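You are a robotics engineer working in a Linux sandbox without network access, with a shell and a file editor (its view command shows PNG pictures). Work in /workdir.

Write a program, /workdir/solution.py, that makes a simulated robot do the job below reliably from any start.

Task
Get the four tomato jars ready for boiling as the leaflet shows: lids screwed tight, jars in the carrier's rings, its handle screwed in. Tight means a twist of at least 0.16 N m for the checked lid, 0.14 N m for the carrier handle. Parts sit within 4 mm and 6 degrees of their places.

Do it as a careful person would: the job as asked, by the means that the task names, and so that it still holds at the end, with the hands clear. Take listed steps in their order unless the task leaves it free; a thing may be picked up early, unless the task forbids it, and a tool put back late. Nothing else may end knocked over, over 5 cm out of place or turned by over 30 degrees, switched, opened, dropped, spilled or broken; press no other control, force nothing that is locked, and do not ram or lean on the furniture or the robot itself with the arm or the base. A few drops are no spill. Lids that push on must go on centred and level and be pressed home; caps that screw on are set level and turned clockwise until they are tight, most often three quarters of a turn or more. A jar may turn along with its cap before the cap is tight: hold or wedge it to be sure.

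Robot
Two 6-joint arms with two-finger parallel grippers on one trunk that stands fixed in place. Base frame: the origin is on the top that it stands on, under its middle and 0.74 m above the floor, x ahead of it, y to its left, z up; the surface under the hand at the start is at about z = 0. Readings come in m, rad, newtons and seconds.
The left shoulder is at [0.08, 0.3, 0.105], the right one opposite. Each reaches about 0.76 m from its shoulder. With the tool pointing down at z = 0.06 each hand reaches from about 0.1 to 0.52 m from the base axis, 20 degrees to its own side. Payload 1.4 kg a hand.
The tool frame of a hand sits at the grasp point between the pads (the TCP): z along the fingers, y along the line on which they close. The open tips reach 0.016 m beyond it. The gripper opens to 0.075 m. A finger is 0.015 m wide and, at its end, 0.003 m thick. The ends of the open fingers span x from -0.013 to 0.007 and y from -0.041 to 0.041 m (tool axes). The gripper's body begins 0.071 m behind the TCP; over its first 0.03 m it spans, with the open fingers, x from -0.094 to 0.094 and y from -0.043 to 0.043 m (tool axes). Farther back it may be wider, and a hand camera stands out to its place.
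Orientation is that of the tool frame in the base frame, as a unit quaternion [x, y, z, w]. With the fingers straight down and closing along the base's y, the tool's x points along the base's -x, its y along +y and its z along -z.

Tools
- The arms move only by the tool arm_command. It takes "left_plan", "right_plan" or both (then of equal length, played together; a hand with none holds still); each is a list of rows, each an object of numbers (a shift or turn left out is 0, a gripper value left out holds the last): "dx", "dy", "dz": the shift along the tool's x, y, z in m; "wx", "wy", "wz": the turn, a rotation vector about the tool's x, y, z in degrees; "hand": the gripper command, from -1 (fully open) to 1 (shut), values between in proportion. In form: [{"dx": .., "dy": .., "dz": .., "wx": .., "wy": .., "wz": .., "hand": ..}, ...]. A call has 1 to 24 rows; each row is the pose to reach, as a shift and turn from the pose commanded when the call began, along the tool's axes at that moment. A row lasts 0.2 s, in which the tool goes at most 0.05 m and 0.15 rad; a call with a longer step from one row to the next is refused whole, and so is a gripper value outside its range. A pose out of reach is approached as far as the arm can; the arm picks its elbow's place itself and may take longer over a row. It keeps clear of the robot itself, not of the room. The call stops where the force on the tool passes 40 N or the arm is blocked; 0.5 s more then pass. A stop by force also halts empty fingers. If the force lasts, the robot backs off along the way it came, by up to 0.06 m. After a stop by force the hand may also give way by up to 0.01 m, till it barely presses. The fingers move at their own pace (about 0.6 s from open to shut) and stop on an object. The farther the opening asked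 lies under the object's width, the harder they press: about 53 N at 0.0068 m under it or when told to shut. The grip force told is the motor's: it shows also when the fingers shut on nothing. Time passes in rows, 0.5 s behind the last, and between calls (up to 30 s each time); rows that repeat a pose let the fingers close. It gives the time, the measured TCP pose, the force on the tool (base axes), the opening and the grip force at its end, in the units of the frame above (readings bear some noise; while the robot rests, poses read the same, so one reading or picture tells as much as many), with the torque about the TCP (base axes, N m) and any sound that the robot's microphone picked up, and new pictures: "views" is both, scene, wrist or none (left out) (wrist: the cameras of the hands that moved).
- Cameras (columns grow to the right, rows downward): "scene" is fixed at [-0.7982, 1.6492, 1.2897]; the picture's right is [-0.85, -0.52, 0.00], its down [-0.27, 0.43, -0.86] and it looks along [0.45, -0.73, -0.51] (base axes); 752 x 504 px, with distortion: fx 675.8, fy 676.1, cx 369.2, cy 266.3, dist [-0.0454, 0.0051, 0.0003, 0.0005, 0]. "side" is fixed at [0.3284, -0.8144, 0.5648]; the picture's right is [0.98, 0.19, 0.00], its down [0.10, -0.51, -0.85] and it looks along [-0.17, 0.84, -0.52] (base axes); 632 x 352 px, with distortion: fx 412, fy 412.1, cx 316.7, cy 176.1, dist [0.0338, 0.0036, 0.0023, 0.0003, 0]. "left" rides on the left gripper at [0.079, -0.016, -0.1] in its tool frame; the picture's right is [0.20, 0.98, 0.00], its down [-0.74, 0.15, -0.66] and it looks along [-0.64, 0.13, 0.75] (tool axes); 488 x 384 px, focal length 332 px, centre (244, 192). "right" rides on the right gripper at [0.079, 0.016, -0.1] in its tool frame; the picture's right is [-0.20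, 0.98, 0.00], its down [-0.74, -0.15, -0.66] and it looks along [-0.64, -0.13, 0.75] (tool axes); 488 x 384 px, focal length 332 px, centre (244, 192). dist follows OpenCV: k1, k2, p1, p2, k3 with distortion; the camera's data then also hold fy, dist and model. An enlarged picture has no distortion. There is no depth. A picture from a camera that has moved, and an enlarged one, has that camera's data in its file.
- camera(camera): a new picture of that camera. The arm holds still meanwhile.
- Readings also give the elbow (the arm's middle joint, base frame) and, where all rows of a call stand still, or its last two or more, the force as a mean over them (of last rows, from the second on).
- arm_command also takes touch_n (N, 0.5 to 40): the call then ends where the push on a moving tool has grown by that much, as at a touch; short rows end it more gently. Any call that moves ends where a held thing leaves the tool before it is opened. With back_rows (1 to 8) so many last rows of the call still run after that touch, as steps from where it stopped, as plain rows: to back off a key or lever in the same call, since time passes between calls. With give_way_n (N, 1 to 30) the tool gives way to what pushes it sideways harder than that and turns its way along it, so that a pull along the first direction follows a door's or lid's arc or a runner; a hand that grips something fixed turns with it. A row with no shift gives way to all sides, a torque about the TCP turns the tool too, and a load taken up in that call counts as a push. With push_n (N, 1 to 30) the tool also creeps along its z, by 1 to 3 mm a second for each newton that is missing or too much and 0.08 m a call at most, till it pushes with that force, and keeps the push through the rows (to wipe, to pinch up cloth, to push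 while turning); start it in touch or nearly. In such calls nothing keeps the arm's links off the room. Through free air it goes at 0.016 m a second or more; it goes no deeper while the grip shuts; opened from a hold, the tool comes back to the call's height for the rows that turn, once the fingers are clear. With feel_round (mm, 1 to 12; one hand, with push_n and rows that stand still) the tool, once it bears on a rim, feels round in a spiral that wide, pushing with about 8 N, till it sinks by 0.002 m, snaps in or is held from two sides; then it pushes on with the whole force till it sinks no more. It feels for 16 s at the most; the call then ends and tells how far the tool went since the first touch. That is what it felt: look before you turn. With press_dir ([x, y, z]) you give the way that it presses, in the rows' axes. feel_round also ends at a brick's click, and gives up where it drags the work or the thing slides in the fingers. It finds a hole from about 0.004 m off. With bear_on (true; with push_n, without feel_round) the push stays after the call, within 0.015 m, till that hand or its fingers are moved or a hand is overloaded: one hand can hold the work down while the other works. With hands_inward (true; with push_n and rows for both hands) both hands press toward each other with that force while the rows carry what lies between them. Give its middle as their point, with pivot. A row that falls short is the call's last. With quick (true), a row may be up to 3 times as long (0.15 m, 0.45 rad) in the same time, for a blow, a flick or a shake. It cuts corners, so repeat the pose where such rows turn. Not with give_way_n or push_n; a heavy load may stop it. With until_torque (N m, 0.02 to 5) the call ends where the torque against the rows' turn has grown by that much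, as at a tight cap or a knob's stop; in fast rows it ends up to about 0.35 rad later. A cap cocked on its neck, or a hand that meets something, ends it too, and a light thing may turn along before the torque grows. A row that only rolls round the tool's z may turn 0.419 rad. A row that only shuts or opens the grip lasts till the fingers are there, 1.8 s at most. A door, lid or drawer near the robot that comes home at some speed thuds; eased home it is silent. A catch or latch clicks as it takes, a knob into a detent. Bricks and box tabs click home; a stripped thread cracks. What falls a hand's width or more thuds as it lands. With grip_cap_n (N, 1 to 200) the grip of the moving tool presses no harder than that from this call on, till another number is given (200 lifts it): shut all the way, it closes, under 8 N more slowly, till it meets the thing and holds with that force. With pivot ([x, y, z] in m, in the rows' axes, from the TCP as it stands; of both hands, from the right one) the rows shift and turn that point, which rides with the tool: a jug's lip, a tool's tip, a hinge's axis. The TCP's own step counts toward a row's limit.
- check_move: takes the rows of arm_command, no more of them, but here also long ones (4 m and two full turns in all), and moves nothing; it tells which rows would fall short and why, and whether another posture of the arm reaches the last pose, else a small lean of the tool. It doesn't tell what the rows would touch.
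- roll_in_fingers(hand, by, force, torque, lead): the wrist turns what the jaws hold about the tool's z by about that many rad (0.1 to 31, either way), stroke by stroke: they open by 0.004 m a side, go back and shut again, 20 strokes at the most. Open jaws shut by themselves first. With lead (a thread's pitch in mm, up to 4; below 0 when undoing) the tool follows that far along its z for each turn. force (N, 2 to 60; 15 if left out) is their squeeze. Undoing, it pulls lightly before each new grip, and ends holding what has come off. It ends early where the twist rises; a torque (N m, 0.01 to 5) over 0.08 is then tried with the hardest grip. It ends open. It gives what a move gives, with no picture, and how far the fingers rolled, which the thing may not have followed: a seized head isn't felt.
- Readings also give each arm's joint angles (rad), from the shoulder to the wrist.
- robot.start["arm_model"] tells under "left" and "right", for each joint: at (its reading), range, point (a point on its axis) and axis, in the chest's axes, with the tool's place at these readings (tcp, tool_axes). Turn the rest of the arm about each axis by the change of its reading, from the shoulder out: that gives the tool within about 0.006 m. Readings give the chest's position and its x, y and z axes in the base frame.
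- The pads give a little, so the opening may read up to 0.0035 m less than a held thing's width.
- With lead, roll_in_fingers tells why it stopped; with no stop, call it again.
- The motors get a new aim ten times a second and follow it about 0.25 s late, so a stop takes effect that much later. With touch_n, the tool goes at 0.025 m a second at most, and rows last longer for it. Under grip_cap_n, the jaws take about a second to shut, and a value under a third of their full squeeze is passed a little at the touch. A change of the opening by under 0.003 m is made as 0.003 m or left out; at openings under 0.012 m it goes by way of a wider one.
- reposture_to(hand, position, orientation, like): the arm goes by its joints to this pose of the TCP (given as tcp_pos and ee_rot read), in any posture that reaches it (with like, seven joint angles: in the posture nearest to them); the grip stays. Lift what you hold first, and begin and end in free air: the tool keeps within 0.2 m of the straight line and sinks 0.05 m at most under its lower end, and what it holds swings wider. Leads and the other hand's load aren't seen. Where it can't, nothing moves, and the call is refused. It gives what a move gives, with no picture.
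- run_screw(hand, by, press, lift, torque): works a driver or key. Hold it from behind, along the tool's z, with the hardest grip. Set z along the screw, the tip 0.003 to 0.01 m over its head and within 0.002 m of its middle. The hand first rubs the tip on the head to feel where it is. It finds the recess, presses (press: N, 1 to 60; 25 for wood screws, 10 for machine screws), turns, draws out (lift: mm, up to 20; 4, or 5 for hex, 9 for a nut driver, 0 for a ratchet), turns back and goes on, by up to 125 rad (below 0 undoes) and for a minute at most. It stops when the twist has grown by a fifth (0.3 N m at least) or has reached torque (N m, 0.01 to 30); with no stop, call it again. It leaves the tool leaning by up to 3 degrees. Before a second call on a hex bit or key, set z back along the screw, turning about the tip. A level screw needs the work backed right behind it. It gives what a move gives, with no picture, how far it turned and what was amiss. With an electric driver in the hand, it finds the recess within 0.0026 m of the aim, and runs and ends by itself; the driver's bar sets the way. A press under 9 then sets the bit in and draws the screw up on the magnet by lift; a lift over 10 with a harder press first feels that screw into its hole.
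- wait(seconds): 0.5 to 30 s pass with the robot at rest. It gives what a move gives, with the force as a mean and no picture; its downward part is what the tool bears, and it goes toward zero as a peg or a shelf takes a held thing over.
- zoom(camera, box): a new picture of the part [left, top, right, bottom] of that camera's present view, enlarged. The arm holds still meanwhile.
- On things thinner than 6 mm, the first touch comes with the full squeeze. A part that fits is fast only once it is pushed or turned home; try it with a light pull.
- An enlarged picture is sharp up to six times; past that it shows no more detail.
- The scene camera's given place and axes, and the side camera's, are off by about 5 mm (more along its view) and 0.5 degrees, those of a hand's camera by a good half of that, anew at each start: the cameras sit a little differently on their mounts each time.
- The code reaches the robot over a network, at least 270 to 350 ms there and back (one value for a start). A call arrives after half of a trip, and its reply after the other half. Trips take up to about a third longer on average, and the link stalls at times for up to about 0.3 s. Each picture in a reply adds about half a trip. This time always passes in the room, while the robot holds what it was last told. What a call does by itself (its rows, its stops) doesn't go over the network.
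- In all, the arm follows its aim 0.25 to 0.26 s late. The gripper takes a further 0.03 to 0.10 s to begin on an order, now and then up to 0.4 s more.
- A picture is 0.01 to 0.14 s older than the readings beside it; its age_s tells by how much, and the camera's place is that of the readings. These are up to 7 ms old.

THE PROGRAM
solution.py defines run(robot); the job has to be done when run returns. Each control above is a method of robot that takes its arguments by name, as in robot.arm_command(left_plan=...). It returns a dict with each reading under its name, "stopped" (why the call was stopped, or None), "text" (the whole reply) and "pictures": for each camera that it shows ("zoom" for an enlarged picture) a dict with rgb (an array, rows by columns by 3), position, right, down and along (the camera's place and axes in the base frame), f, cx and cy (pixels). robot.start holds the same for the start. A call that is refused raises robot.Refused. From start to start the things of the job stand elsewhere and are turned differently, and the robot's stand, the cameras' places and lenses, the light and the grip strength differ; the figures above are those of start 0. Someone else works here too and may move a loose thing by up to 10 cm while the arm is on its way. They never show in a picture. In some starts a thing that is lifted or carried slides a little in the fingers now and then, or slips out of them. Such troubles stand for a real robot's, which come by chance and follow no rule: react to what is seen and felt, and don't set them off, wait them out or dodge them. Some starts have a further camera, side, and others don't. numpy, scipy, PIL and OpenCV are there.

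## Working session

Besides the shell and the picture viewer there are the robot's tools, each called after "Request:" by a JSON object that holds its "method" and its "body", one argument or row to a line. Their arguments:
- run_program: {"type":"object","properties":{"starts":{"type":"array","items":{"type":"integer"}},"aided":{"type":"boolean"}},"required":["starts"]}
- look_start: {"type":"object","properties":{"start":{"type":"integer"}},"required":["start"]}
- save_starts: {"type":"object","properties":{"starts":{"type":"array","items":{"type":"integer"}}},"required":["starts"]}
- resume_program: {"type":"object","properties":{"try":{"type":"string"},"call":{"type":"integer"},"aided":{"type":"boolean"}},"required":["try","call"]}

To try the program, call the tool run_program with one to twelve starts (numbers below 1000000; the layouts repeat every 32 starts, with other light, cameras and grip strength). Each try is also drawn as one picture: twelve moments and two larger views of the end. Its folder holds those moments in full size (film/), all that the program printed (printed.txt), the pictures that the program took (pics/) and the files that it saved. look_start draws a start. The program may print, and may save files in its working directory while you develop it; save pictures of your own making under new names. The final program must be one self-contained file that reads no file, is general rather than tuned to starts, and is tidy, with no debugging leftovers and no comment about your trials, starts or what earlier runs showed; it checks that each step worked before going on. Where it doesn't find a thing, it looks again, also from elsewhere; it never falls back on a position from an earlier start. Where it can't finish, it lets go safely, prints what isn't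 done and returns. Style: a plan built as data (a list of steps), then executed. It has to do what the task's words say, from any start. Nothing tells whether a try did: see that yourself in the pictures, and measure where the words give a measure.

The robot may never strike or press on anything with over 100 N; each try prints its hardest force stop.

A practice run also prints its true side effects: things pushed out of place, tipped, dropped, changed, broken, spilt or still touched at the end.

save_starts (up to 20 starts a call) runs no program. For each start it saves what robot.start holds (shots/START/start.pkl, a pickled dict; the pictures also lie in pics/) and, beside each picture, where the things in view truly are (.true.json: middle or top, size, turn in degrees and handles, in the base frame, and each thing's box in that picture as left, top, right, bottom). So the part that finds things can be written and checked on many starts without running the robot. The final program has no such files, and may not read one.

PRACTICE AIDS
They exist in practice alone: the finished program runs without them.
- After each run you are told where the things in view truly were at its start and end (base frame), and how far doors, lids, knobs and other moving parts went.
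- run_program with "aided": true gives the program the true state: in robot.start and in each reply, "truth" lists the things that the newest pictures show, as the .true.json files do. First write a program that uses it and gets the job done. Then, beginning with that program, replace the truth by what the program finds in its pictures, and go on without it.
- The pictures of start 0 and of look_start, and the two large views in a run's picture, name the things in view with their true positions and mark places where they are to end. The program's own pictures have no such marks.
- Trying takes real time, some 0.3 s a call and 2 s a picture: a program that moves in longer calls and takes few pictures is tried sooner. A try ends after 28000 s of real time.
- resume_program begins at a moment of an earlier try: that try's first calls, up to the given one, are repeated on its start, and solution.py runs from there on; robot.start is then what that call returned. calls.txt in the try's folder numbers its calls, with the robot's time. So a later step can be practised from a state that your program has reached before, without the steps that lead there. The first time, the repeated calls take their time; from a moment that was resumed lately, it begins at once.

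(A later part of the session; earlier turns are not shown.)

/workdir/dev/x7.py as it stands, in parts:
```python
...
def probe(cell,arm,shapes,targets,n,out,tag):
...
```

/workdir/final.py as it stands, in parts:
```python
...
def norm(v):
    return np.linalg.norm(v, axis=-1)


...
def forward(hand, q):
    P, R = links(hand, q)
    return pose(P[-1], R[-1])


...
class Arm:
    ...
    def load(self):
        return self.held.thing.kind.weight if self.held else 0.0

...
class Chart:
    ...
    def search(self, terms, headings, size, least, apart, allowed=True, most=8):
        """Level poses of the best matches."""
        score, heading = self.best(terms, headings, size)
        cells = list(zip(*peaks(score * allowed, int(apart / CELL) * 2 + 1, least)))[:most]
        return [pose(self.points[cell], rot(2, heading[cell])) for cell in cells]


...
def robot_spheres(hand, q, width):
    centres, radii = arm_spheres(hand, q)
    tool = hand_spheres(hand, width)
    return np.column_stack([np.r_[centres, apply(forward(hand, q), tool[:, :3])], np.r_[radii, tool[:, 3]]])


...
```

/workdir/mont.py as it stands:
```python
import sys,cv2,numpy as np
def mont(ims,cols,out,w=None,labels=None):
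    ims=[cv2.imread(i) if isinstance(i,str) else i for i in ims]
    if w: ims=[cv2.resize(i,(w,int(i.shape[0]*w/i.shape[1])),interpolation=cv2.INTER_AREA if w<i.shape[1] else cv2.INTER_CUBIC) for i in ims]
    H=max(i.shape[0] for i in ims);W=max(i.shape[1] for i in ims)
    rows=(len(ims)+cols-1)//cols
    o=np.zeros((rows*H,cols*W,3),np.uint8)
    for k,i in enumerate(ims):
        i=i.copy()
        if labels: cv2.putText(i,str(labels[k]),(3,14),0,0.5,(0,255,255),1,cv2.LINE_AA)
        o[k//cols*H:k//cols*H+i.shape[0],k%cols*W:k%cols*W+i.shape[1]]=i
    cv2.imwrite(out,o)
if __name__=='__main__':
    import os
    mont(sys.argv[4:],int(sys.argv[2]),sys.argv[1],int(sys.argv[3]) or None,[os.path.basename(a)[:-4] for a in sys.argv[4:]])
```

Request:
{"method": "run_program", "body": {
  "starts": [1],
  "aided": true
}}

```text
start 1: the program ran to its end; ended at 487 s after 1204 calls; force stops 0; side effects: none; picture: runs/030_start1/film.png
truly, at the start (base frame, m): jar carrier middle [0.325, 0.136, 0.016], turned -95.0 degrees; tomato jar middle [0.208, 0.419, 0.051], turned 24.0 degrees; tomato jar middle [0.236, 0.3, 0.051], turned -13.0 degrees; tomato jar middle [0.394, 0.458, 0.051], turned -143.0 degrees; tomato jar middle [0.427, 0.33, 0.051], turned 72.0 degrees; checked lid middle [0.318, -0.02, 0.014], turned -75.0 degrees; checked lid middle [0.214, -0.226, 0.016], turned -34.0 degrees; checked lid middle [0.428, -0.034, 0.015], turned 87.0 degrees; checked lid middle [0.321, -0.227, 0.016], turned -110.0 degrees; carrier handle middle [0.312, -0.099, 0.024], turned 128.0 degrees; jar board middle [0.336, 0.362, 0.005], turned -88.0 degrees; lid board middle [0.319, -0.129, 0.011], turned -90.0 degrees; preserves leaflet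 middle [0.598, 0.113, 0.133], turned -89.0 degrees; trivet base middle [0.575, 0.467, 0.011], turned -90.0 degrees
truly, at the end (base frame, m): jar carrier middle [0.325, 0.136, 0.016], turned -95.0 degrees; tomato jar middle [0.208, 0.419, 0.051], turned 24.0 degrees; tomato jar middle [0.236, 0.3, 0.051], turned -13.0 degrees; tomato jar middle [0.394, 0.458, 0.051], turned -143.0 degrees; tomato jar middle [0.427, 0.33, 0.051], turned 72.0 degrees; checked lid middle [0.318, -0.02, 0.014], turned -75.0 degrees; checked lid middle [0.214, -0.226, 0.016], turned -34.0 degrees; checked lid middle [0.428, -0.034, 0.015], turned 87.0 degrees; checked lid middle [0.321, -0.227, 0.016], turned -110.0 degrees; carrier handle middle [0.312, -0.099, 0.024], turned 128.0 degrees; jar board middle [0.336, 0.362, 0.005], turned -88.0 degrees; lid board middle [0.319, -0.129, 0.011], turned -90.0 degrees
t 10 cpu 15
```

```bash
cd /workdir/dev; cat > t47.py <<'E'
from dv import *
import re,collections
O=pickle.load(open('/workdir/runs/030_start1/probe.pkl','rb'));h='left'
free,edge,early=[],[],[];C=collections.Counter()
for o in O:
    m=re.search(r'\(row (\d+): ([^;]*); short by ([\d.]+) m and ([\d.]+) rad',o['text'])
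    k=int(m[1])-1 if m else len(o['qs']);C[o['side'],m and m[2][-14:],k<9]+=1
    if not m and 'every' not in o['text']: continue
    free+=list(o['qs'][7:k])
    if m and 'body' in m[2]:
        a,b=o['qs'][k-1:k+1]
        if k>=9: edge.append(b+(a-b)*min(float(m[3])/.011,1))
        else: early.append(b+(a-b)*min(float(m[3])/norm((forward(h,a)-forward(h,b))[:3,3]),1))
free,edge,early=map(np.array,(free,edge,early))
def S(q): return np.array([robot_spheres(h,x,OPENING) for x in q])
if __name__=='__main__':
    print(C);F=S(free);E=S(np.r_[edge,early])
    idx=np.r_[0:3,13:F.shape[1]]
    ims=[]
    for lo,hi in((-.02,.03),(.03,.07),(.07,.1),(.1,.13),(.13,.16),(.16,.2)):
        im=np.full((400,400,3),255,np.uint8)
        P=F[:,idx].reshape(-1,4);P=P[(P[:,2]>lo)&(P[:,2]<hi)]
        for x,y,z,r in P: cv2.circle(im,(int(200+(x-.06)*1e3),int(200-(abs(y)-.3)*1e3)),int(r*1e3*.8),(170,220,170),-1)
        for e in E:
            e=e[idx];d=np.hypot(e[:,0]-.06,abs(e[:,1])-.3)-e[:,3]+np.maximum(e[:,2]-.12,0);x,y,z,r=e[d.argmin()]
            if lo<z<hi: cv2.circle(im,(int(200+(x-.06)*1e3),int(200-(abs(y)-.3)*1e3)),2,(0,0,255) if y>0 else (255,0,0),-1)
        cv2.circle(im,(200,200),100,(0,0,0),1);cv2.circle(im,(200,200),50,(0,0,0),1);ims.append(im)
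    mont(ims,3,'/workdir/v/a.png',400,['<30','<70','<100','<130','<160','<200'])
E
python3 t47.py
```

```text
Counter({(np.True_, None, False): 544, (np.True_, "e robot's body", False): 216, (np.False_, ' the other arm', True): 122, (np.True_, ' the shoulder)', True): 104, (np.False_, ' the shoulder)', True): 82, (np.False_, None, False): 65, (np.True_, "e robot's body", True): 36, (np.False_, "e robot's body", False): 20, (np.False_, ' the other arm', False): 8, (np.False_, 'm this posture', True): 2, (np.False_, "e robot's body", True): 1})
```

View /workdir/v/a.png

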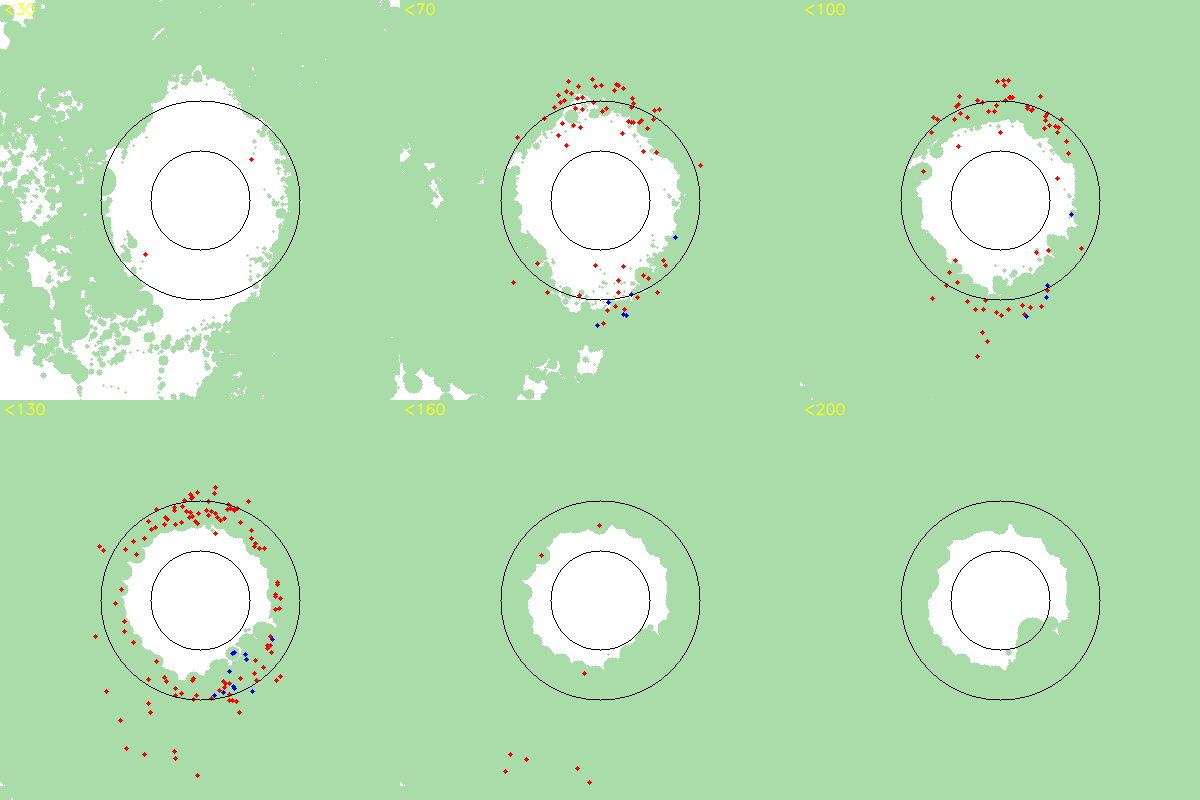

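```bash
cd /workdir && ls && wc -l src/*.py && cat src/a_geom.py src/b_space.py
```

```text
dev
final.py
mont.py
pics
runs
shots
solution.py
src
start0
tools_dump.py
tools_dump2.py
v
   189 src/a_geom.py
   145 src/b_space.py
   217 src/c_arm.py
   160 src/d_calib.py
   196 src/e_see.py
   224 src/f_find.py
   237 src/g_cell.py
   206 src/h_plan.py
   295 src/i_skill.py
   322 src/j_main.py
  2191 total
import contextlib
import copy
import itertools

import cv2
import numpy as np
from scipy import ndimage
from scipy.optimize import least_squares
from scipy.spatial import cKDTree
from scipy.spatial.transform import Rotation

# ---------------------------------------------------------------------------
# The parts (m)
# ---------------------------------------------------------------------------

JAR_R, JAR_H = 0.028, 0.082
LID_R, LID_H = 0.027, 0.012
HANDLE_L, KNOB_R, KNOB_L, SOCKET_R, SOCKET_L, ROD_R = 0.138, 0.0155, 0.028, 0.012, 0.018, 0.005
PLATE_R, PLATE_H, RING_R, RING_TOP = 0.092, 0.009, 0.033, 0.031
STUD_TOP, THREAD_TOP = 0.022, 0.015
BOARD_H, BOARD_HALF, PEG_AT = 0.010, np.array([0.13, 0.10]), 0.086
TRIVET_H, TRIVET_HALF = 0.022, 0.083
RINGS = 0.0403 * np.array([[1, 1, 0], [-1, 1, 0], [-1, -1, 0], [1, -1, 0]])
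RING_HOLES = np.array([[r * np.cos(a), r * np.sin(a), PLATE_H] for r, a in [(0, 0)] + [(0.017, k * np.pi / 3) for k in range(6)]])
HOLES = (RINGS[:, None] + RING_HOLES).reshape(-1, 3)

# ---------------------------------------------------------------------------
# Poses: 4 x 4 matrices, singly or in stacks
# ---------------------------------------------------------------------------

X, Y, Z = np.eye(3)
inv = np.linalg.inv
rad = np.radians
CIRCLE = np.array([[np.cos(a), np.sin(a), 0] for a in np.arange(48) * np.pi / 24])


def norm(v):
    return np.linalg.norm(v, axis=-1)


def unit(v):
    return v / np.maximum(norm(v), 1e-12)[..., None]


def angle(a, b):
    return np.arccos(np.clip((unit(a) * unit(b)).sum(-1), -1, 1))


def rot(axis, a):
    """Rotation matrices about the coordinate axis 0, 1 or 2."""
    a = np.asarray(a, float)
    i, j = (axis + 1) % 3, (axis + 2) % 3
    R = np.zeros(a.shape + (3, 3))
    R[..., axis, axis] = 1
    R[..., i, i] = R[..., j, j] = np.cos(a)
    R[..., j, i] = np.sin(a)
    R[..., i, j] = -R[..., j, i]
    return R


def pose(p=(0, 0, 0), R=np.eye(3)):
    p, R = np.asarray(p, float), np.asarray(R, float)
    T = np.zeros(np.broadcast_shapes(p.shape[:-1], R.shape[:-2]) + (4, 4))
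    T[..., :3, :3], T[..., :3, 3], T[..., 3, 3] = R, p, 1
    return T


def turn(axis, a):
    return pose(R=rot(axis, a))


def twist(x):
    """The pose with shift x[:3] and rotation vector x[3:]."""
    return pose(x[..., :3], Rotation.from_rotvec(x[..., 3:]).as_matrix())


def untwist(T):
    return np.concatenate([T[..., :3, 3], Rotation.from_matrix(T[..., :3, :3]).as_rotvec()], -1)


def apply(T, points):
    return points @ np.swapaxes(T[..., :3, :3], -1, -2) + (T[..., None, :3, 3] if T.ndim > 2 else T[:3, 3])


def frame(p, axis):
    """A pose at p with its z along the axis and its y level."""
    z = unit(np.asarray(axis, float))
    y = unit(np.cross(Z, z)) if abs(z[2]) < 0.999999 else Y
    return pose(p, np.column_stack([np.cross(y, z), y, z]))


def raised(T, by):
    return pose(by * Z) @ T


def backed(T, by):
    return T @ pose(-by * Z)


def between(A, B, step, step_turn=0.1):
    """Poses on the straight way from A (left out) to B."""
    d = untwist(inv(A) @ B)
    n = int(max(1, np.ceil(norm(d[:3]) / step - 1e-6), np.ceil(norm(d[3:]) / step_turn - 1e-6)))
    return A @ twist(np.arange(1, n + 1)[:, None] / n * d)


def grid(*axes):
    """All combinations of the given values, one array for each axis."""
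    return [a.ravel() for a in np.meshgrid(*axes, indexing="ij")]


# ---------------------------------------------------------------------------
# Arm kinematics
# ---------------------------------------------------------------------------

SIDE = {"left": 1.0, "right": -1.0}
OTHER = {"left": "right", "right": "left"}
Q_MIN = np.array([-2.583, -1.536, 0.035, -1.536, 0.035, -2.059])
Q_MAX = np.array([3.019, 2.059, 3.054, 1.536, 3.107, 2.059])
UPPER_ARM, FOREARM, WRIST = 0.264, np.array([-0.06, 0, 0.245]), 0.074
WRIST_TO_TCP = np.array([0.044, 0, 0.1662])
OPENING, TIP = 0.075, 0.016


def foot(hand):
    return np.array([0.06, SIDE[hand] * 0.3, 0.105])


def links(hand, q):
    """Places of shoulder, elbow, both wrist joints and TCP, and the six links' axes."""
    s, q = SIDE[hand], np.asarray(q, float)
    R = [rot(2, -s * q[..., 0])]
    for axis, a in [(1, q[..., 1]), (1, q[..., 2]), (1, q[..., 3]),
                    (0, s * (np.pi / 2 - q[..., 4])), (2, -s * q[..., 5])]:
        R.append(R[-1] @ rot(axis, a))
    P = [foot(hand) + R[0] @ (0.02 * X)]
    for k, arm in [(1, UPPER_ARM * Z), (2, FOREARM), (3, WRIST * Z), (5, WRIST_TO_TCP)]:
        P.append(P[-1] + R[k] @ arm)
    return P, R


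def forward(hand, q):
    P, R = links(hand, q)
    return pose(P[-1], R[-1])


def inverse(hand, T):
    """Joint angles for tool poses, and how far each stays from a limit (below 0: out of reach)."""
    s, R = SIDE[hand], T[..., :3, :3]
    w = T[..., :3, 3] - R @ WRIST_TO_TCP - foot(hand)
    swing, out = np.arctan2(w[..., 1], w[..., 0]), norm(w[..., :2])
    R = rot(2, -swing) @ R
    pitch = np.arctan2(R[..., 0, 2], R[..., 2, 2])
    yaw = -np.arcsin(np.clip(R[..., 1, 2], -1, 1))
    R = rot(0, -yaw) @ rot(1, -pitch) @ R
    roll = np.arctan2(R[..., 1, 0], R[..., 0, 0])
    r, h = out - 0.02 - WRIST * np.sin(pitch), w[..., 2] - WRIST * np.cos(pitch)
    a, b = UPPER_ARM, norm(FOREARM)
    bend = np.arccos(np.clip((r * r + h * h - a * a - b * b) / (2 * a * b), -1, 1))
    shoulder = np.arctan2(r, h) - np.arctan2(b * np.sin(bend), a + b * np.cos(bend))
    elbow = bend - np.arctan2(FOREARM[0], FOREARM[2])
    wrist = (pitch - shoulder - elbow + np.pi) % (2 * np.pi) - np.pi
    q = np.stack([-s * swing, shoulder, elbow, wrist, np.pi / 2 - s * yaw, -s * roll], -1)
    slack = np.minimum(q - Q_MIN, Q_MAX - q).min(-1)
    return q, np.minimum.reduce([slack, bend - 0.25, 4 * (out - 0.06), 1.3 - np.abs(yaw)])


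def jacobian(hand, q):
    """How the tool shifts and turns with each joint, and the TCP."""
    P, R = links(hand, q)
    s = SIDE[hand]
    axes = np.stack([-s * R[0][..., 2], R[1][..., 1], R[2][..., 1], R[3][..., 1], -s * R[4][..., 0], -s * R[5][..., 2]], -2)
    levers = P[4][..., None, :] - np.stack([P[0] - 0.02 * R[0][..., 0], P[0], P[1], P[2], P[3], P[3]], -2)
    return np.swapaxes(np.concatenate([np.cross(axes, levers), axes], -1), -1, -2), P[4]


def gravity_torque(hand, q, load=0.0):
    """Rough torques (N m) that the arm's weight and a load (kg) put on the joints."""
    P, R = links(hand, q)
    s = SIDE[hand]
    masses = [(1, 1.0, (P[0] + P[1]) / 2), (2, 0.9, (P[1] + P[2]) / 2), (3, 0.45, (P[2] + P[3]) / 2),
              (5, 0.7, P[3] + R[5] @ [0.005, 0, 0.07]), (5, load, P[4])]
    joints = [(1, P[0], R[1][..., 1]), (2, P[1], R[2][..., 1]), (3, P[2], R[3][..., 1]),
              (4, P[3], -s * R[4][..., 0]), (5, P[3], -s * R[5][..., 2])]
    torque = np.zeros(np.shape(q))
    for j, at, axis in joints:
        moment = sum(m * (c - at) for k, m, c in masses if k >= j)
        torque[..., j] = 9.81 * (moment[..., 0] * axis[..., 1] - moment[..., 1] * axis[..., 0])
    return torque
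from a_geom import *  # DEV
# ---------------------------------------------------------------------------
# Free space: the robot as spheres, the things round it as distance functions
# ---------------------------------------------------------------------------

FINGER = np.array([(x, z, r) for z, r, xs in [
    (0.014, 0.002, (0.005, -0.003, -0.011)),
    (0.002, 0.003, (0.004, -0.009, -0.022)),
    (-0.012, 0.0045, (0.003, -0.016, -0.035)),
    (-0.028, 0.0065, (0.001, -0.015, -0.032, -0.050)),
    (-0.045, 0.009, (-0.001, -0.022, -0.045, -0.066)),
    (-0.060, 0.012, (-0.003, -0.024, -0.045, -0.066, -0.085))] for x in xs])
PALM = np.array([(x, y, -0.081, 0.017) for x in (-0.08, -0.056, -0.032, -0.008) for y in (-0.032, 0, 0.032)]
                + [(-0.044, 0, z, 0.032) for z in (-0.11, -0.14, -0.17)]
                + [(-0.083, 0, -0.1, 0.019), (0.087, -0.017, -0.109, 0.019), (0.06, -0.013, -0.114, 0.008),
                   (0.035, -0.01, -0.117, 0.008), (0.01, -0.007, -0.12, 0.008)])
NOTHING = np.zeros((0, 4))


def hand_spheres(hand, width):
    """Rows of x, y, z and radius in the tool frame; the fingers come first."""
    x, z, r = FINGER.T
    fingers = [np.column_stack([x, s * (width / 2 + r), z, r]) for s in (1, -1)]
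    return np.vstack(fingers + [PALM * [1, SIDE[hand], 1, 1]])


def arm_spheres(hand, q):
    """Centres and radii for wrist, forearm and upper arm."""
    P, R = links(hand, q)
    parts = [(P[3] + R[3] @ [-0.055, 0, 0], 0.044), (P[2] + R[3] @ [0, 0.015, 0], 0.042),
             (P[2] + R[3] @ [0, -0.015, 0], 0.042), (P[1] + R[2] @ [-0.03, 0, 0.02], 0.05)]
    parts += [(P[1] + R[2] @ [-0.06, 0, z], 0.036) for z in (0.06, 0.11, 0.16, 0.2)]
    parts += [(P[0] + R[1] @ (z * Z), 0.04) for z in (0.06, 0.11, 0.16, 0.21)] + [(P[1], 0.05)]
    return np.stack([c for c, _ in parts], -2), np.array([r for _, r in parts])


def cylinder(T, radius, low, high):
    """Distance to a cylinder along the z of T, from low to high."""
    def distance(points):
        p = (points - T[:3, 3]) @ T[:3, :3]
        a = np.hypot(p[..., 0], p[..., 1]) - radius
        b = np.abs(p[..., 2] - (low + high) / 2) - (high - low) / 2
        return np.hypot(np.maximum(a, 0), np.maximum(b, 0)) + np.minimum(np.maximum(a, b), 0)
    return distance


def box(T, low, high):
    low, high = np.array(low), np.array(high)

    def distance(points):
        d = np.abs((points - T[:3, 3]) @ T[:3, :3] - (low + high) / 2) - (high - low) / 2
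        return norm(np.maximum(d, 0)) + np.minimum(d.max(-1), 0)
    return distance


def balls(spheres):
    """Distance to spheres (rows of x, y, z, radius), up to 0.09 m."""
    sizes = np.ceil(spheres[:, 3] / 0.017)
    trees = [(cKDTree(spheres[sizes == size, :3]), np.r_[spheres[sizes == size, 3], 0]) for size in np.unique(sizes)]

    def distance(points):
        nearest = [(tree.query(points, distance_upper_bound=0.13), radii) for tree, radii in trees]
        return np.minimum(np.minimum.reduce([gap - radii[k] for (gap, k), radii in nearest]), 0.09)
    return distance


def level(height):
    return lambda points: points[..., 2] - height


MAST = [cylinder(pose(), 0.065, 0, 0.1), cylinder(frame(0.06 * Z, [-0.28, 0, 1]), 0.055, 0, 1.0)]


class Space:
    """Where one arm may be, with a given opening and load, among given shapes."""

    def __init__(self, arm, shapes, width=OPENING, load=NOTHING):
        self.arm, self.hand, self.shapes = arm, arm.hand, shapes
        hand = hand_spheres(arm.hand, width)
        hand[2 * len(FINGER):, 3] += 0.004
        self.tool = np.vstack([hand, load])

    def clearance(self, q):
        """The least distance to the shapes and to the arm's own foot and upper arm."""
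        q = np.atleast_2d(q)
        if len(q) > 1500:
            return np.concatenate([self.clearance(part) for part in np.array_split(q, len(q) // 1000 + 1)])
        P, R = links(self.hand, q)
        arm, arm_radii = arm_spheres(self.hand, q)
        centres = np.concatenate([apply(pose(P[4], R[5]), self.tool[:, :3]), arm], 1)
        radii = np.r_[self.tool[:, 3], arm_radii + 0.004]
        least = np.minimum.reduce([(shape(centres) - radii).min(-1) for shape in self.shapes])
        n = len(self.tool) + 3
        p = (centres[:, :n] - P[0][:, None]) @ R[0]
        base = cylinder(pose([-0.02, 0, -0.105]), 0.037, 0, 0.07)(p)
        shoulder = cylinder(turn(0, np.pi / 2), 0.036, -0.042, 0.042)(p)
        upper = cylinder(pose(), 0.034, 0, UPPER_ARM)((centres[:, :n] - P[0][:, None]) @ R[1])
        return np.minimum(least, (np.minimum.reduce([base, shoulder, upper]) - radii[:n]).min(-1) - 0.003)

    def rate(self, T, slack=0.03):
        """Joint angles and clearance for a stack of tool poses; -1 where out of reach."""
        q, spare = self.arm.reach(T)
        clear = np.full(len(T), -1.0)
        if (spare > slack).any():
            clear[spare > slack] = self.clearance(q[spare > slack])
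        return q, clear

    def route(self, start, goal, margin, rng):
        """Corners of a way in joint space that keeps the margin, less only close to its ends."""
        ends = np.array([start, goal])
        tight = np.minimum(self.clearance(ends) - 0.003, margin)
        slack = min(self.arm.reach(forward(self.hand, ends))[1].min(), 0.02) - 0.01
        reach = np.array([0.4, 0.4, 0.35, 0.25, 0.2, 0.1])

        def free(a, b):
            q = a + (b - a) * np.linspace(0, 1, int(np.abs(b - a) @ reach / 0.015) + 2)[:, None]
            need = np.minimum(margin, (tight + 0.1 * np.abs(q[:, None] - ends) @ reach).min(1))
            if (self.clearance(q[::-4]) < need[::-4]).any():
                return False
            again, spare = self.arm.reach(forward(self.hand, q))
            return np.abs(again - q).max() < 1e-3 and spare.min() > slack and (self.clearance(q) >= need).all()

        def shortened(way):
            corners = [way[0]]
            while len(way) > 1:
                way = way[next(k for k in range(len(way) - 1, 0, -1) if k == 1 or free(way[0], way[k])):]
                corners.append(way[0])
            return corners

        if free(start, goal):
            return [start, goal]
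        # Two trees of ways grow from the ends, by steps that tend upward and into open space, until they meet.
        trees = [[start]], [[goal]]
        for k in range(600):
            tree, other = trees[k % 2], trees[1 - k % 2]
            way = tree[int(len(tree) * rng.uniform() ** 0.7)]
            steps = rng.normal([0, -0.8, 0, 0.2, 0, 0], 1, (8, 6)) * rng.choice([0.04, 0.1, 0.25])
            options = np.clip(way[-1] + steps, Q_MIN + 0.05, Q_MAX - 0.04)
            q = options[np.minimum(self.clearance(options), margin + 0.01).argmax()]
            if free(way[-1], q):
                tree.append(way + [q])
                for far in (other[0], min(other, key=lambda far: np.abs(far[-1] - q) @ reach)):
                    if free(q, far[-1]):
                        return shortened((way + [q] + far[::-1])[::-1 if k % 2 else 1])
        return None
```

```bash
cd /workdir && cat src/c_arm.py src/d_calib.py
```

```text
from b_space import *  # DEV
# ---------------------------------------------------------------------------
# An arm with its camera. Poses are true ones; the arm's errors are taken out here.
# ---------------------------------------------------------------------------

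# Joint offsets (6), joint give for each N m (6), camera mount (6), shift and turn of the work space (6).
ERROR_MEAN = np.r_[np.zeros(6), rad([0, 0.06, 0.13, 0.45, 1.0, 0.8]), np.zeros(12)]
ERROR_SPREAD = np.r_[rad([0.5, 0.5, 0.5, 4, 2, 2.5]), rad([1e-3, 0.04, 0.07, 0.2, 0.3, 0.3]),
                     0.003, 0.003, 0.003, rad([0.3, 0.3, 0.3]), 0.02, 0.007, 0.004, rad([0.4, 1.0, 0.4])]
HOME = np.array([0, 0.433, 1.27, 1.44, 1.566, 0])
FELL_SHORT = "out of reach"


class Trouble(Exception):
    """A step did not work out."""


def camera_pose(picture):
    axes = np.column_stack([picture["right"], picture["down"], picture["along"]])
    return pose(picture["position"], Rotation.from_matrix(axes).as_matrix())


class View:
    """A picture from a hand's camera."""

    def __init__(self, arm, picture):
        self.arm, self.load, self.width = arm, arm.load, arm.width
        self.rgb, self.f = picture["rgb"], picture["f"]
        self.centre = np.array([picture["cx"], picture["cy"]]) - 0.5
        self.free = self.open_area().astype(np.uint8) * 255
        self.q = inverse(arm.hand, camera_pose(picture) @ inv(arm.given_mount))[0]
        self.refresh()

    def refresh(self):
        self.tool = self.arm.true_pose(self.q, self.load)
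        self.T = self.tool @ self.arm.mount

    def project(self, points, T=None):
        T = self.T if T is None else T
        p = (points - T[:3, 3]) @ T[:3, :3]
        return p[..., :2] / np.maximum(p[..., 2:], 1e-3) * self.f + self.centre

    def rays(self, pixels):
        p = (np.asarray(pixels, float) - self.centre) / self.f
        return unit(np.concatenate([p, np.ones(p.shape[:-1] + (1,))], -1) @ self.T[:3, :3].T)

    def on_level(self, pixels, height):
        rays = self.rays(pixels)
        return self.T[:3, 3] + rays * (height - self.T[2, 3]) / np.minimum(rays[..., 2:], -1e-3)

    def open_area(self):
        """The pixels that the hand itself leaves free."""
        hidden = np.zeros(self.rgb.shape[:2], np.uint8)
        n = len(FINGER)
        for part in np.split(hand_spheres(self.arm.hand, self.width)[:2 * n + 12], [n, 2 * n]):
            hull = np.vstack([part[:, :3] + (part[:, 3:] + 0.001) * d for d in np.r_[np.eye(3), -np.eye(3)]])
            hull = hull[apply(inv(self.arm.mount), hull)[:, 2] > 0.01]
            pixels = self.project(hull, self.arm.mount).astype(np.int32)
            cv2.fillConvexPoly(hidden, cv2.convexHull(pixels), 1)
        return hidden == 0

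    def hide(self, spheres):
        """Mark the pixels that these spheres (rows of x, y, z, radius) cover."""
        for *centre, radius in spheres:
            way = np.array(centre) - self.T[:3, 3]
            if angle(way, self.T[:3, 2]) + np.arcsin(min(radius / norm(way), 1)) < 1.45:
                rim = apply(frame(centre, way), radius * CIRCLE[::4] / np.sqrt(1 - (radius / norm(way)) ** 2))
                cv2.fillConvexPoly(self.free, self.project(rim).astype(np.int32), 0)


class Arm:
    def __init__(self, robot, hand):
        self.robot, self.hand = robot, hand
        self.errors = ERROR_MEAN.copy()
        self.held, self.white = None, np.ones(3)
        self.take_readings(robot.start)
        self.aim = self.read
        self.trim = np.zeros(6)
        self.lens = robot.start["pictures"][hand]
        self.given_mount = inv(self.read) @ camera_pose(self.lens)

    def take_readings(self, reply):
        def get(name):
            return np.array(reply[f"{self.hand}_{name}"])
        self.read = pose(get("tcp_pos"), Rotation.from_quat(get("ee_rot")).as_matrix())
        self.force, self.torque = get("force"), get("torque")
        self.width, self.grip_force = float(get("width")), float(get("grip_force"))

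    def joint_error(self, q, load, errors):
        J, tcp = jacobian(self.hand, q)
        drift = np.concatenate([errors[18:21] + np.cross(errors[21:], tcp - [0.4, 0.3 * SIDE[self.hand], 0.13]),
                                np.broadcast_to(errors[21:], tcp.shape)], -1)
        Jt = np.swapaxes(J, -1, -2)
        dq = (Jt @ np.linalg.solve(J @ Jt + 1e-5 * np.eye(6), drift[..., None]))[..., 0]
        dq = dq * 0.15 / np.maximum(np.abs(dq).max(-1, keepdims=True), 0.15)
        return errors[:6] + errors[6:12] * gravity_torque(self.hand, q, load) + dq

    def true_pose(self, q, load, errors=None):
        return forward(self.hand, q + self.joint_error(q, load, self.errors if errors is None else errors))

    @property
    def load(self):
        return self.held.thing.kind.weight if self.held else 0.0

    @property
    def mount(self):
        return self.given_mount @ twist(self.errors[12:18])

    @property
    def T(self):
        return self.true_pose(inverse(self.hand, self.read)[0], self.load)

    @property
    def q(self):
        return inverse(self.hand, self.T)[0]

    def read_joints(self, q, rounds=5):
        """What the joints read when they truly are at q."""
        read = q
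        for _ in range(rounds):
            read = q - self.joint_error(read, self.load, self.errors)
        return read

    def reach(self, T):
        """True joint angles for tool poses, and how far they and their readings stay from a limit."""
        q, slack = inverse(self.hand, T)
        near = slack > 0
        if near.any():
            read = self.read_joints(q[near], 2)
            slack[near] = np.minimum(slack[near], np.minimum(read - Q_MIN, Q_MAX - read).min(-1))
        return q, slack

    def send(self, aims, grip=None, **options):
        """Play rows to the given motor aims; returns why they were stopped, or None."""
        for first in range(0, len(aims), 24):
            part = aims[first:first + 24]
            steps = untwist(inv(self.aim) @ part) * np.r_[np.ones(3), np.full(3, np.degrees(1))]
            rows = [dict(zip(("dx", "dy", "dz", "wx", "wy", "wz"), map(float, step))) for step in steps]
            if grip is not None:
                rows[0]["hand"] = float(grip)
            try:
                self.reply = self.robot.arm_command(**{self.hand + "_plan": rows}, **options)
            except self.robot.Refused as refusal:
                raise Trouble(f"a move was refused: {refusal}")
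            self.take_readings(self.reply)
            stopped = self.reply["stopped"] or (FELL_SHORT if FELL_SHORT in self.reply["text"] else None)
            self.aim = part[-1]
            if stopped or "push_n" in options:
                self.aim, self.trim = self.read, np.zeros(6)
            if self.held and self.width < self.held.grip.width - 0.006:
                name, self.held = self.held.thing.kind.name, None
                raise Trouble(f"the {name} slipped out of the fingers")
            if stopped:
                return stopped
        return None

    def play(self, poses, **options):
        """Go through true poses, one a row."""
        aims = forward(self.hand, np.clip(self.read_joints(inverse(self.hand, poses)[0]) + self.trim, Q_MIN, Q_MAX))
        return self.send(np.concatenate([between(self.aim, aims[0], 0.048, 0.145), aims[1:]]), **options)

    def glide(self, T, step=0.02, **options):
        return self.play(between(self.T, T, step), **options)

    def follow(self, way, step=0.04, grip=None):
        """Go along the corners of a way in joint space, starting and ending gently; tells whether it got there."""
        q = np.vstack([np.linspace(a, b, 40) for a, b in zip(way, way[1:])])
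        moves = untwist(inv(forward(self.hand, q[:-1])) @ forward(self.hand, q[1:]))
        rows = np.maximum.reduce([norm(moves[:, :3]) / step, norm(moves[:, 3:]) / 0.135,
                                  np.abs(np.diff(q, axis=0)).max(1) / 0.2])
        along = np.r_[0, np.cumsum(rows)]
        marks = np.r_[np.linspace(0.5, along[-1] - 0.4, int(np.ceil(along[-1])) + 1) if along[-1] > 1 else [], along[-1]]
        poses = forward(self.hand, np.column_stack([np.interp(marks, along, column) for column in q.T]))
        self.trim = np.zeros(6)
        stopped = self.play(poses, grip=grip)
        if stopped and stopped != FELL_SHORT:
            raise Trouble(f"the {self.hand} arm was stopped on its way: {stopped}")
        self.aim = self.aim @ twist(0.4 * untwist(inv(self.aim) @ self.read))
        return np.abs(self.q - way[-1]).max() < 0.15

    def settle(self, T, within=0.0008, tries=3):
        """Make up for sag and friction until the readings say that the tool is at T."""
        for _ in range(tries):
            off = untwist(inv(self.T) @ T)
            if norm(off[:3]) < within and norm(off[3:]) < 12 * within:
                return
            now = inverse(self.hand, self.read)[0]
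            self.trim = np.clip(inverse(self.hand, self.aim)[0] - now, -0.1, 0.1)
            if self.play(T[None]) not in (None, FELL_SHORT):
                raise Trouble(f"the {self.hand} arm met something")

    def feel_toward(self, T, touch=9, step=0.005):
        """Go slowly to T; tells whether something was met. Friction stops the arm too, so a short push tries each stop."""
        while self.glide(T, step, touch_n=touch):
            left = norm((self.T - T)[:3, 3])
            self.play(between(self.T, T, 0.003)[:3])
            if norm((self.T - T)[:3, 3]) < 0.004:
                return False
            if norm((self.T - T)[:3, 3]) > left - 0.003:
                return True
        return False

    def set_grip(self, width, **options):
        self.send(self.aim[None], grip=1 - 2 * width / OPENING, **options)

    def look(self, at=None, radius=0.0):
        """A picture; enlarged round a point if one is given."""
        if at is not None:
            p = apply(inv(self.T @ self.mount), at)
            full = self.lens
            size = np.array(full["rgb"].shape[1::-1])
            half = size / 2 * max(2 * radius * full["f"] / p[2] / size[1], 1 / 5)
            if p[2] > 0 and half[0] < 0.45 * size[0]:
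                mid = np.clip(p[:2] / p[2] * full["f"] + [full["cx"], full["cy"]], half, size - half)
                corners = [int(v) for v in np.r_[mid - half, mid + half]]
                return View(self, self.robot.zoom(camera=self.hand, box=corners)["pictures"]["zoom"])
        return View(self, self.robot.camera(camera=self.hand)["pictures"][self.hand])
from c_arm import *  # DEV
# ---------------------------------------------------------------------------
# The carrier's drain holes: they place the carrier and calibrate the arms
# ---------------------------------------------------------------------------


def sample(image, pixels, border=0):
    """The picture's values at a 2-d array of pixel positions."""
    pixels = np.clip(pixels, -9, 9999).astype(np.float32)
    return cv2.remap(image, pixels[..., 0], pixels[..., 1], cv2.INTER_LINEAR, borderValue=(border,) * 4)


def chart(centre, half, cell, height):
    """The points of a level square, as rows (y) of columns (x)."""
    x, y = np.meshgrid(np.arange(-half, half, cell) + centre[0], np.arange(-half, half, cell) + centre[1])
    return np.stack([x, y, np.full_like(x, height)], -1)


def peaks(score, size, least):
    """Rows and columns of the local maxima, the strongest first."""
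    top = (score >= cv2.dilate(score, np.ones((size, size), np.uint8))) & (score > least)
    rows, columns = np.nonzero(top)
    order = np.argsort(-score[rows, columns])
    return rows[order], columns[order]


def dark_spots(view, centre, half):
    """Pixels of hole-sized dark spots on a grey ground."""
    cell = 0.0006
    points = chart(centre, half, cell, PLATE_H)
    pixels = view.project(points)
    flat = sample(view.rgb.astype(np.float32), pixels)
    seen = cv2.erode(sample(view.free, pixels), np.ones((11, 11))) > 250
    light = np.log(flat.mean(-1) + 10)
    soft = cv2.GaussianBlur(light, (0, 0), 1.3)
    around = [np.roll(soft, (round(8.5 * np.sin(a)), round(8.5 * np.cos(a))), (0, 1)) for a in np.arange(12) * np.pi / 6]
    contrast = np.min(around, 0) - cv2.GaussianBlur(light, (0, 0), 2.2)
    ground = cv2.GaussianBlur(flat, (0, 0), 6)
    grey = (ground[..., 0] - ground[..., 2]) < 0.33 * ground[..., 0]
    spots = []
    for row, column in list(zip(*peaks(contrast * (seen & grey), 11, 0.1)))[:80]:
        near = np.s_[row - 8:row + 9, column - 8:column + 9]
        if soft[near].shape == (17, 17):
            depth = np.clip((soft[row, column] + contrast[row, column] - soft[near]) / contrast[row, column] - 0.25, 0, 0.5)
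            depth *= norm(np.moveaxis(np.mgrid[-8:9, -8:9], 0, -1)) < 8.3
            if depth.sum() > 15:
                spots.append((points[near] * depth[..., None]).sum((0, 1)) / depth.sum())
    return view.project(np.reshape(spots, (-1, 3)))


class Sighting:
    """The camera's pose in the carrier's frame, as the holes in one picture give it."""

    def __init__(self, view, camera, weight, holes):
        self.view, self.camera, self.weight, self.holes = view, camera, weight, holes

    def carrier(self, like=None):
        """The carrier's pose; of its two alike turns the one nearer to a given pose."""
        if like is not None and (self.view.T @ inv(self.camera))[:3, 0] @ like[:3, 0] < 0:
            self.camera = turn(2, np.pi) @ self.camera
        return self.view.T @ inv(self.camera)


def laid_flat(T, height=0.0):
    return pose([T[0, 3], T[1, 3], height], rot(2, np.arctan2(T[1, 0], T[0, 0])))


def sight_carrier(view, near, half=0.14, least=13):
    spots = dark_spots(view, near, half)
    if len(spots) < least:
        return None
    flat = view.on_level(spots, PLATE_H)
    flat_tree, pixel_tree = cKDTree(flat), cKDTree(spots)
    guesses = []
    for yaw in rad(np.arange(0, 180, 4)):
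        model = HOLES @ rot(2, yaw).T
        middles = (flat[:, None] - model[::7]).reshape(-1, 3)
        votes = np.exp(-(flat_tree.query(middles[:, None] + model, distance_upper_bound=0.012)[0] / 0.005) ** 2).sum(1)
        guesses += [(votes[k], pose(middles[k], rot(2, yaw))) for k in np.argsort(-votes)[:3]]
    scale = view.f / norm(view.T[:3, 3] - flat.mean(0))
    best = None
    for _, guess in sorted(guesses, key=lambda g: -g[0])[:10]:
        camera, shift = inv(guess) @ view.T, np.zeros(6)
        for tolerance in (0.007, 0.004, 0.002, 0.001):
            gap, match = pixel_tree.query(view.project(HOLES, camera @ twist(shift)))
            used = gap < max(tolerance * scale, 1.0)
            if used.sum() < 0.6 * least:
                break

            def misfit(x):
                pixels = view.project(HOLES[used], camera @ twist(x)) - spots[match[used]]
                return np.r_[pixels.ravel() / np.hypot(0.25, 0.00012 * scale), x / 0.1]
            fit = least_squares(misfit, shift, method="lm")
            shift = fit.x
        else:
            rings = len(set(np.nonzero(used)[0] // 7))
            score = used.sum() - 0.1 * fit.cost
            if used.sum() >= least and rings >= 3 and (best is None or score > best[0]):
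                best = score, camera @ twist(shift), fit.jac, used
    if best is None:
        return None
    _, camera, jacobian, used = best
    doubt = inv(jacobian.T @ jacobian) + np.diag(np.r_[np.full(3, 0.0004), np.full(3, rad(0.1))] ** 2)
    sighting = Sighting(view, camera, np.linalg.cholesky(inv(doubt)).T, used)
    return sighting if angle(sighting.carrier()[:3, 2], Z) < rad(12) else None


def track_carrier(view, carrier, rings):
    """The carrier's likeliest pose after a shift; how many holes of these empty rings show there, and how many fail to."""
    spots = view.on_level(dark_spots(view, carrier[:3, 3], 0.2), PLATE_H)
    tree, holes = cKDTree(np.r_[spots, [Z]]), (rings[:, None] + RING_HOLES).reshape(-1, 3)

    def best(options, blur):
        points = apply(options, holes)
        hit = np.exp(-(tree.query(points, distance_upper_bound=0.01)[0] / blur) ** 2)
        hits, misses = hit.sum(1), ((1 - hit) * (sample(view.free, view.project(points)) > 250)).sum(1)
        change = untwist(inv(carrier) @ options)
        k = np.argmax(hits - 0.5 * misses - 12 * norm(change[:, :3]) - 1.2 * np.abs(change[:, 5]))
        return options[k], hits[k], misses[k]
    turned = pose(R=carrier[:3, :3]) @ turn(2, rad(np.arange(-24, 25, 4)))
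    options = pose(spots * [1, 1, 0])[:, None, None] @ turned[:, None] @ pose(-rings)
    found = best(np.r_[[carrier], options.reshape(-1, 4, 4)], 0.005)
    for step in (0.001, 0.0003):
        x, y, arc = grid(*[step * np.arange(-5, 6)] * 3)
        found = best(found[0] @ pose(np.column_stack([x, y, 0 * x]), rot(2, arc / 0.06)), 2 * step + 0.0013)
    return found


def calibrate(arms, sightings, carrier):
    """Fit the arms' errors and the carrier's pose to the sightings; those that don't agree are left out."""
    n = len(ERROR_MEAN)
    for sighting in sightings:
        sighting.carrier(carrier)
    sightings = sorted(sightings, key=lambda s: arms.index(s.view.arm))

    def misfit(x):
        C = carrier @ twist(np.r_[x[0], x[1], 0, 0, 0, x[2]])
        parts, priors = [], [x[3:]]
        for arm, z in zip(arms, x[3:].reshape(-1, n)):
            errors = ERROR_MEAN + ERROR_SPREAD * z
            group = [s for s in sightings if s.view.arm is arm]
            tools = arm.true_pose(np.array([HOME] + [s.view.q for s in group]), 0.0, errors)
            priors.append((tools[0] - forward(arm.hand, HOME))[:3, 3] / 0.002)
            if group:
                off = untwist(inv(C @ np.array([s.camera for s in group])) @ tools[1:] @ arm.given_mount @ twist(errors[12:18]))
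                off = np.einsum("nij,nj->ni", np.array([s.weight for s in group]), off)
                parts.append((off / (1 + (norm(off)[:, None] / 6) ** 2) ** 0.25).ravel())
        return np.concatenate(parts + priors)
    x = np.r_[np.zeros(3), *[(arm.errors - ERROR_MEAN) / ERROR_SPREAD for arm in arms]]
    while sightings:
        x = least_squares(misfit, x, method="lm", ftol=1e-4).x
        worst = norm(misfit(x)[:6 * len(sightings)].reshape(-1, 6))
        if worst.max() < 6:
            break
        del sightings[worst.argmax()]
    for arm, z in zip(arms, x[3:].reshape(-1, n)):
        arm.errors = ERROR_MEAN + ERROR_SPREAD * z
    for sighting in sightings:
        sighting.view.refresh()
    return carrier @ twist(np.r_[x[0], x[1], 0, 0, 0, x[2]]), sightings
```

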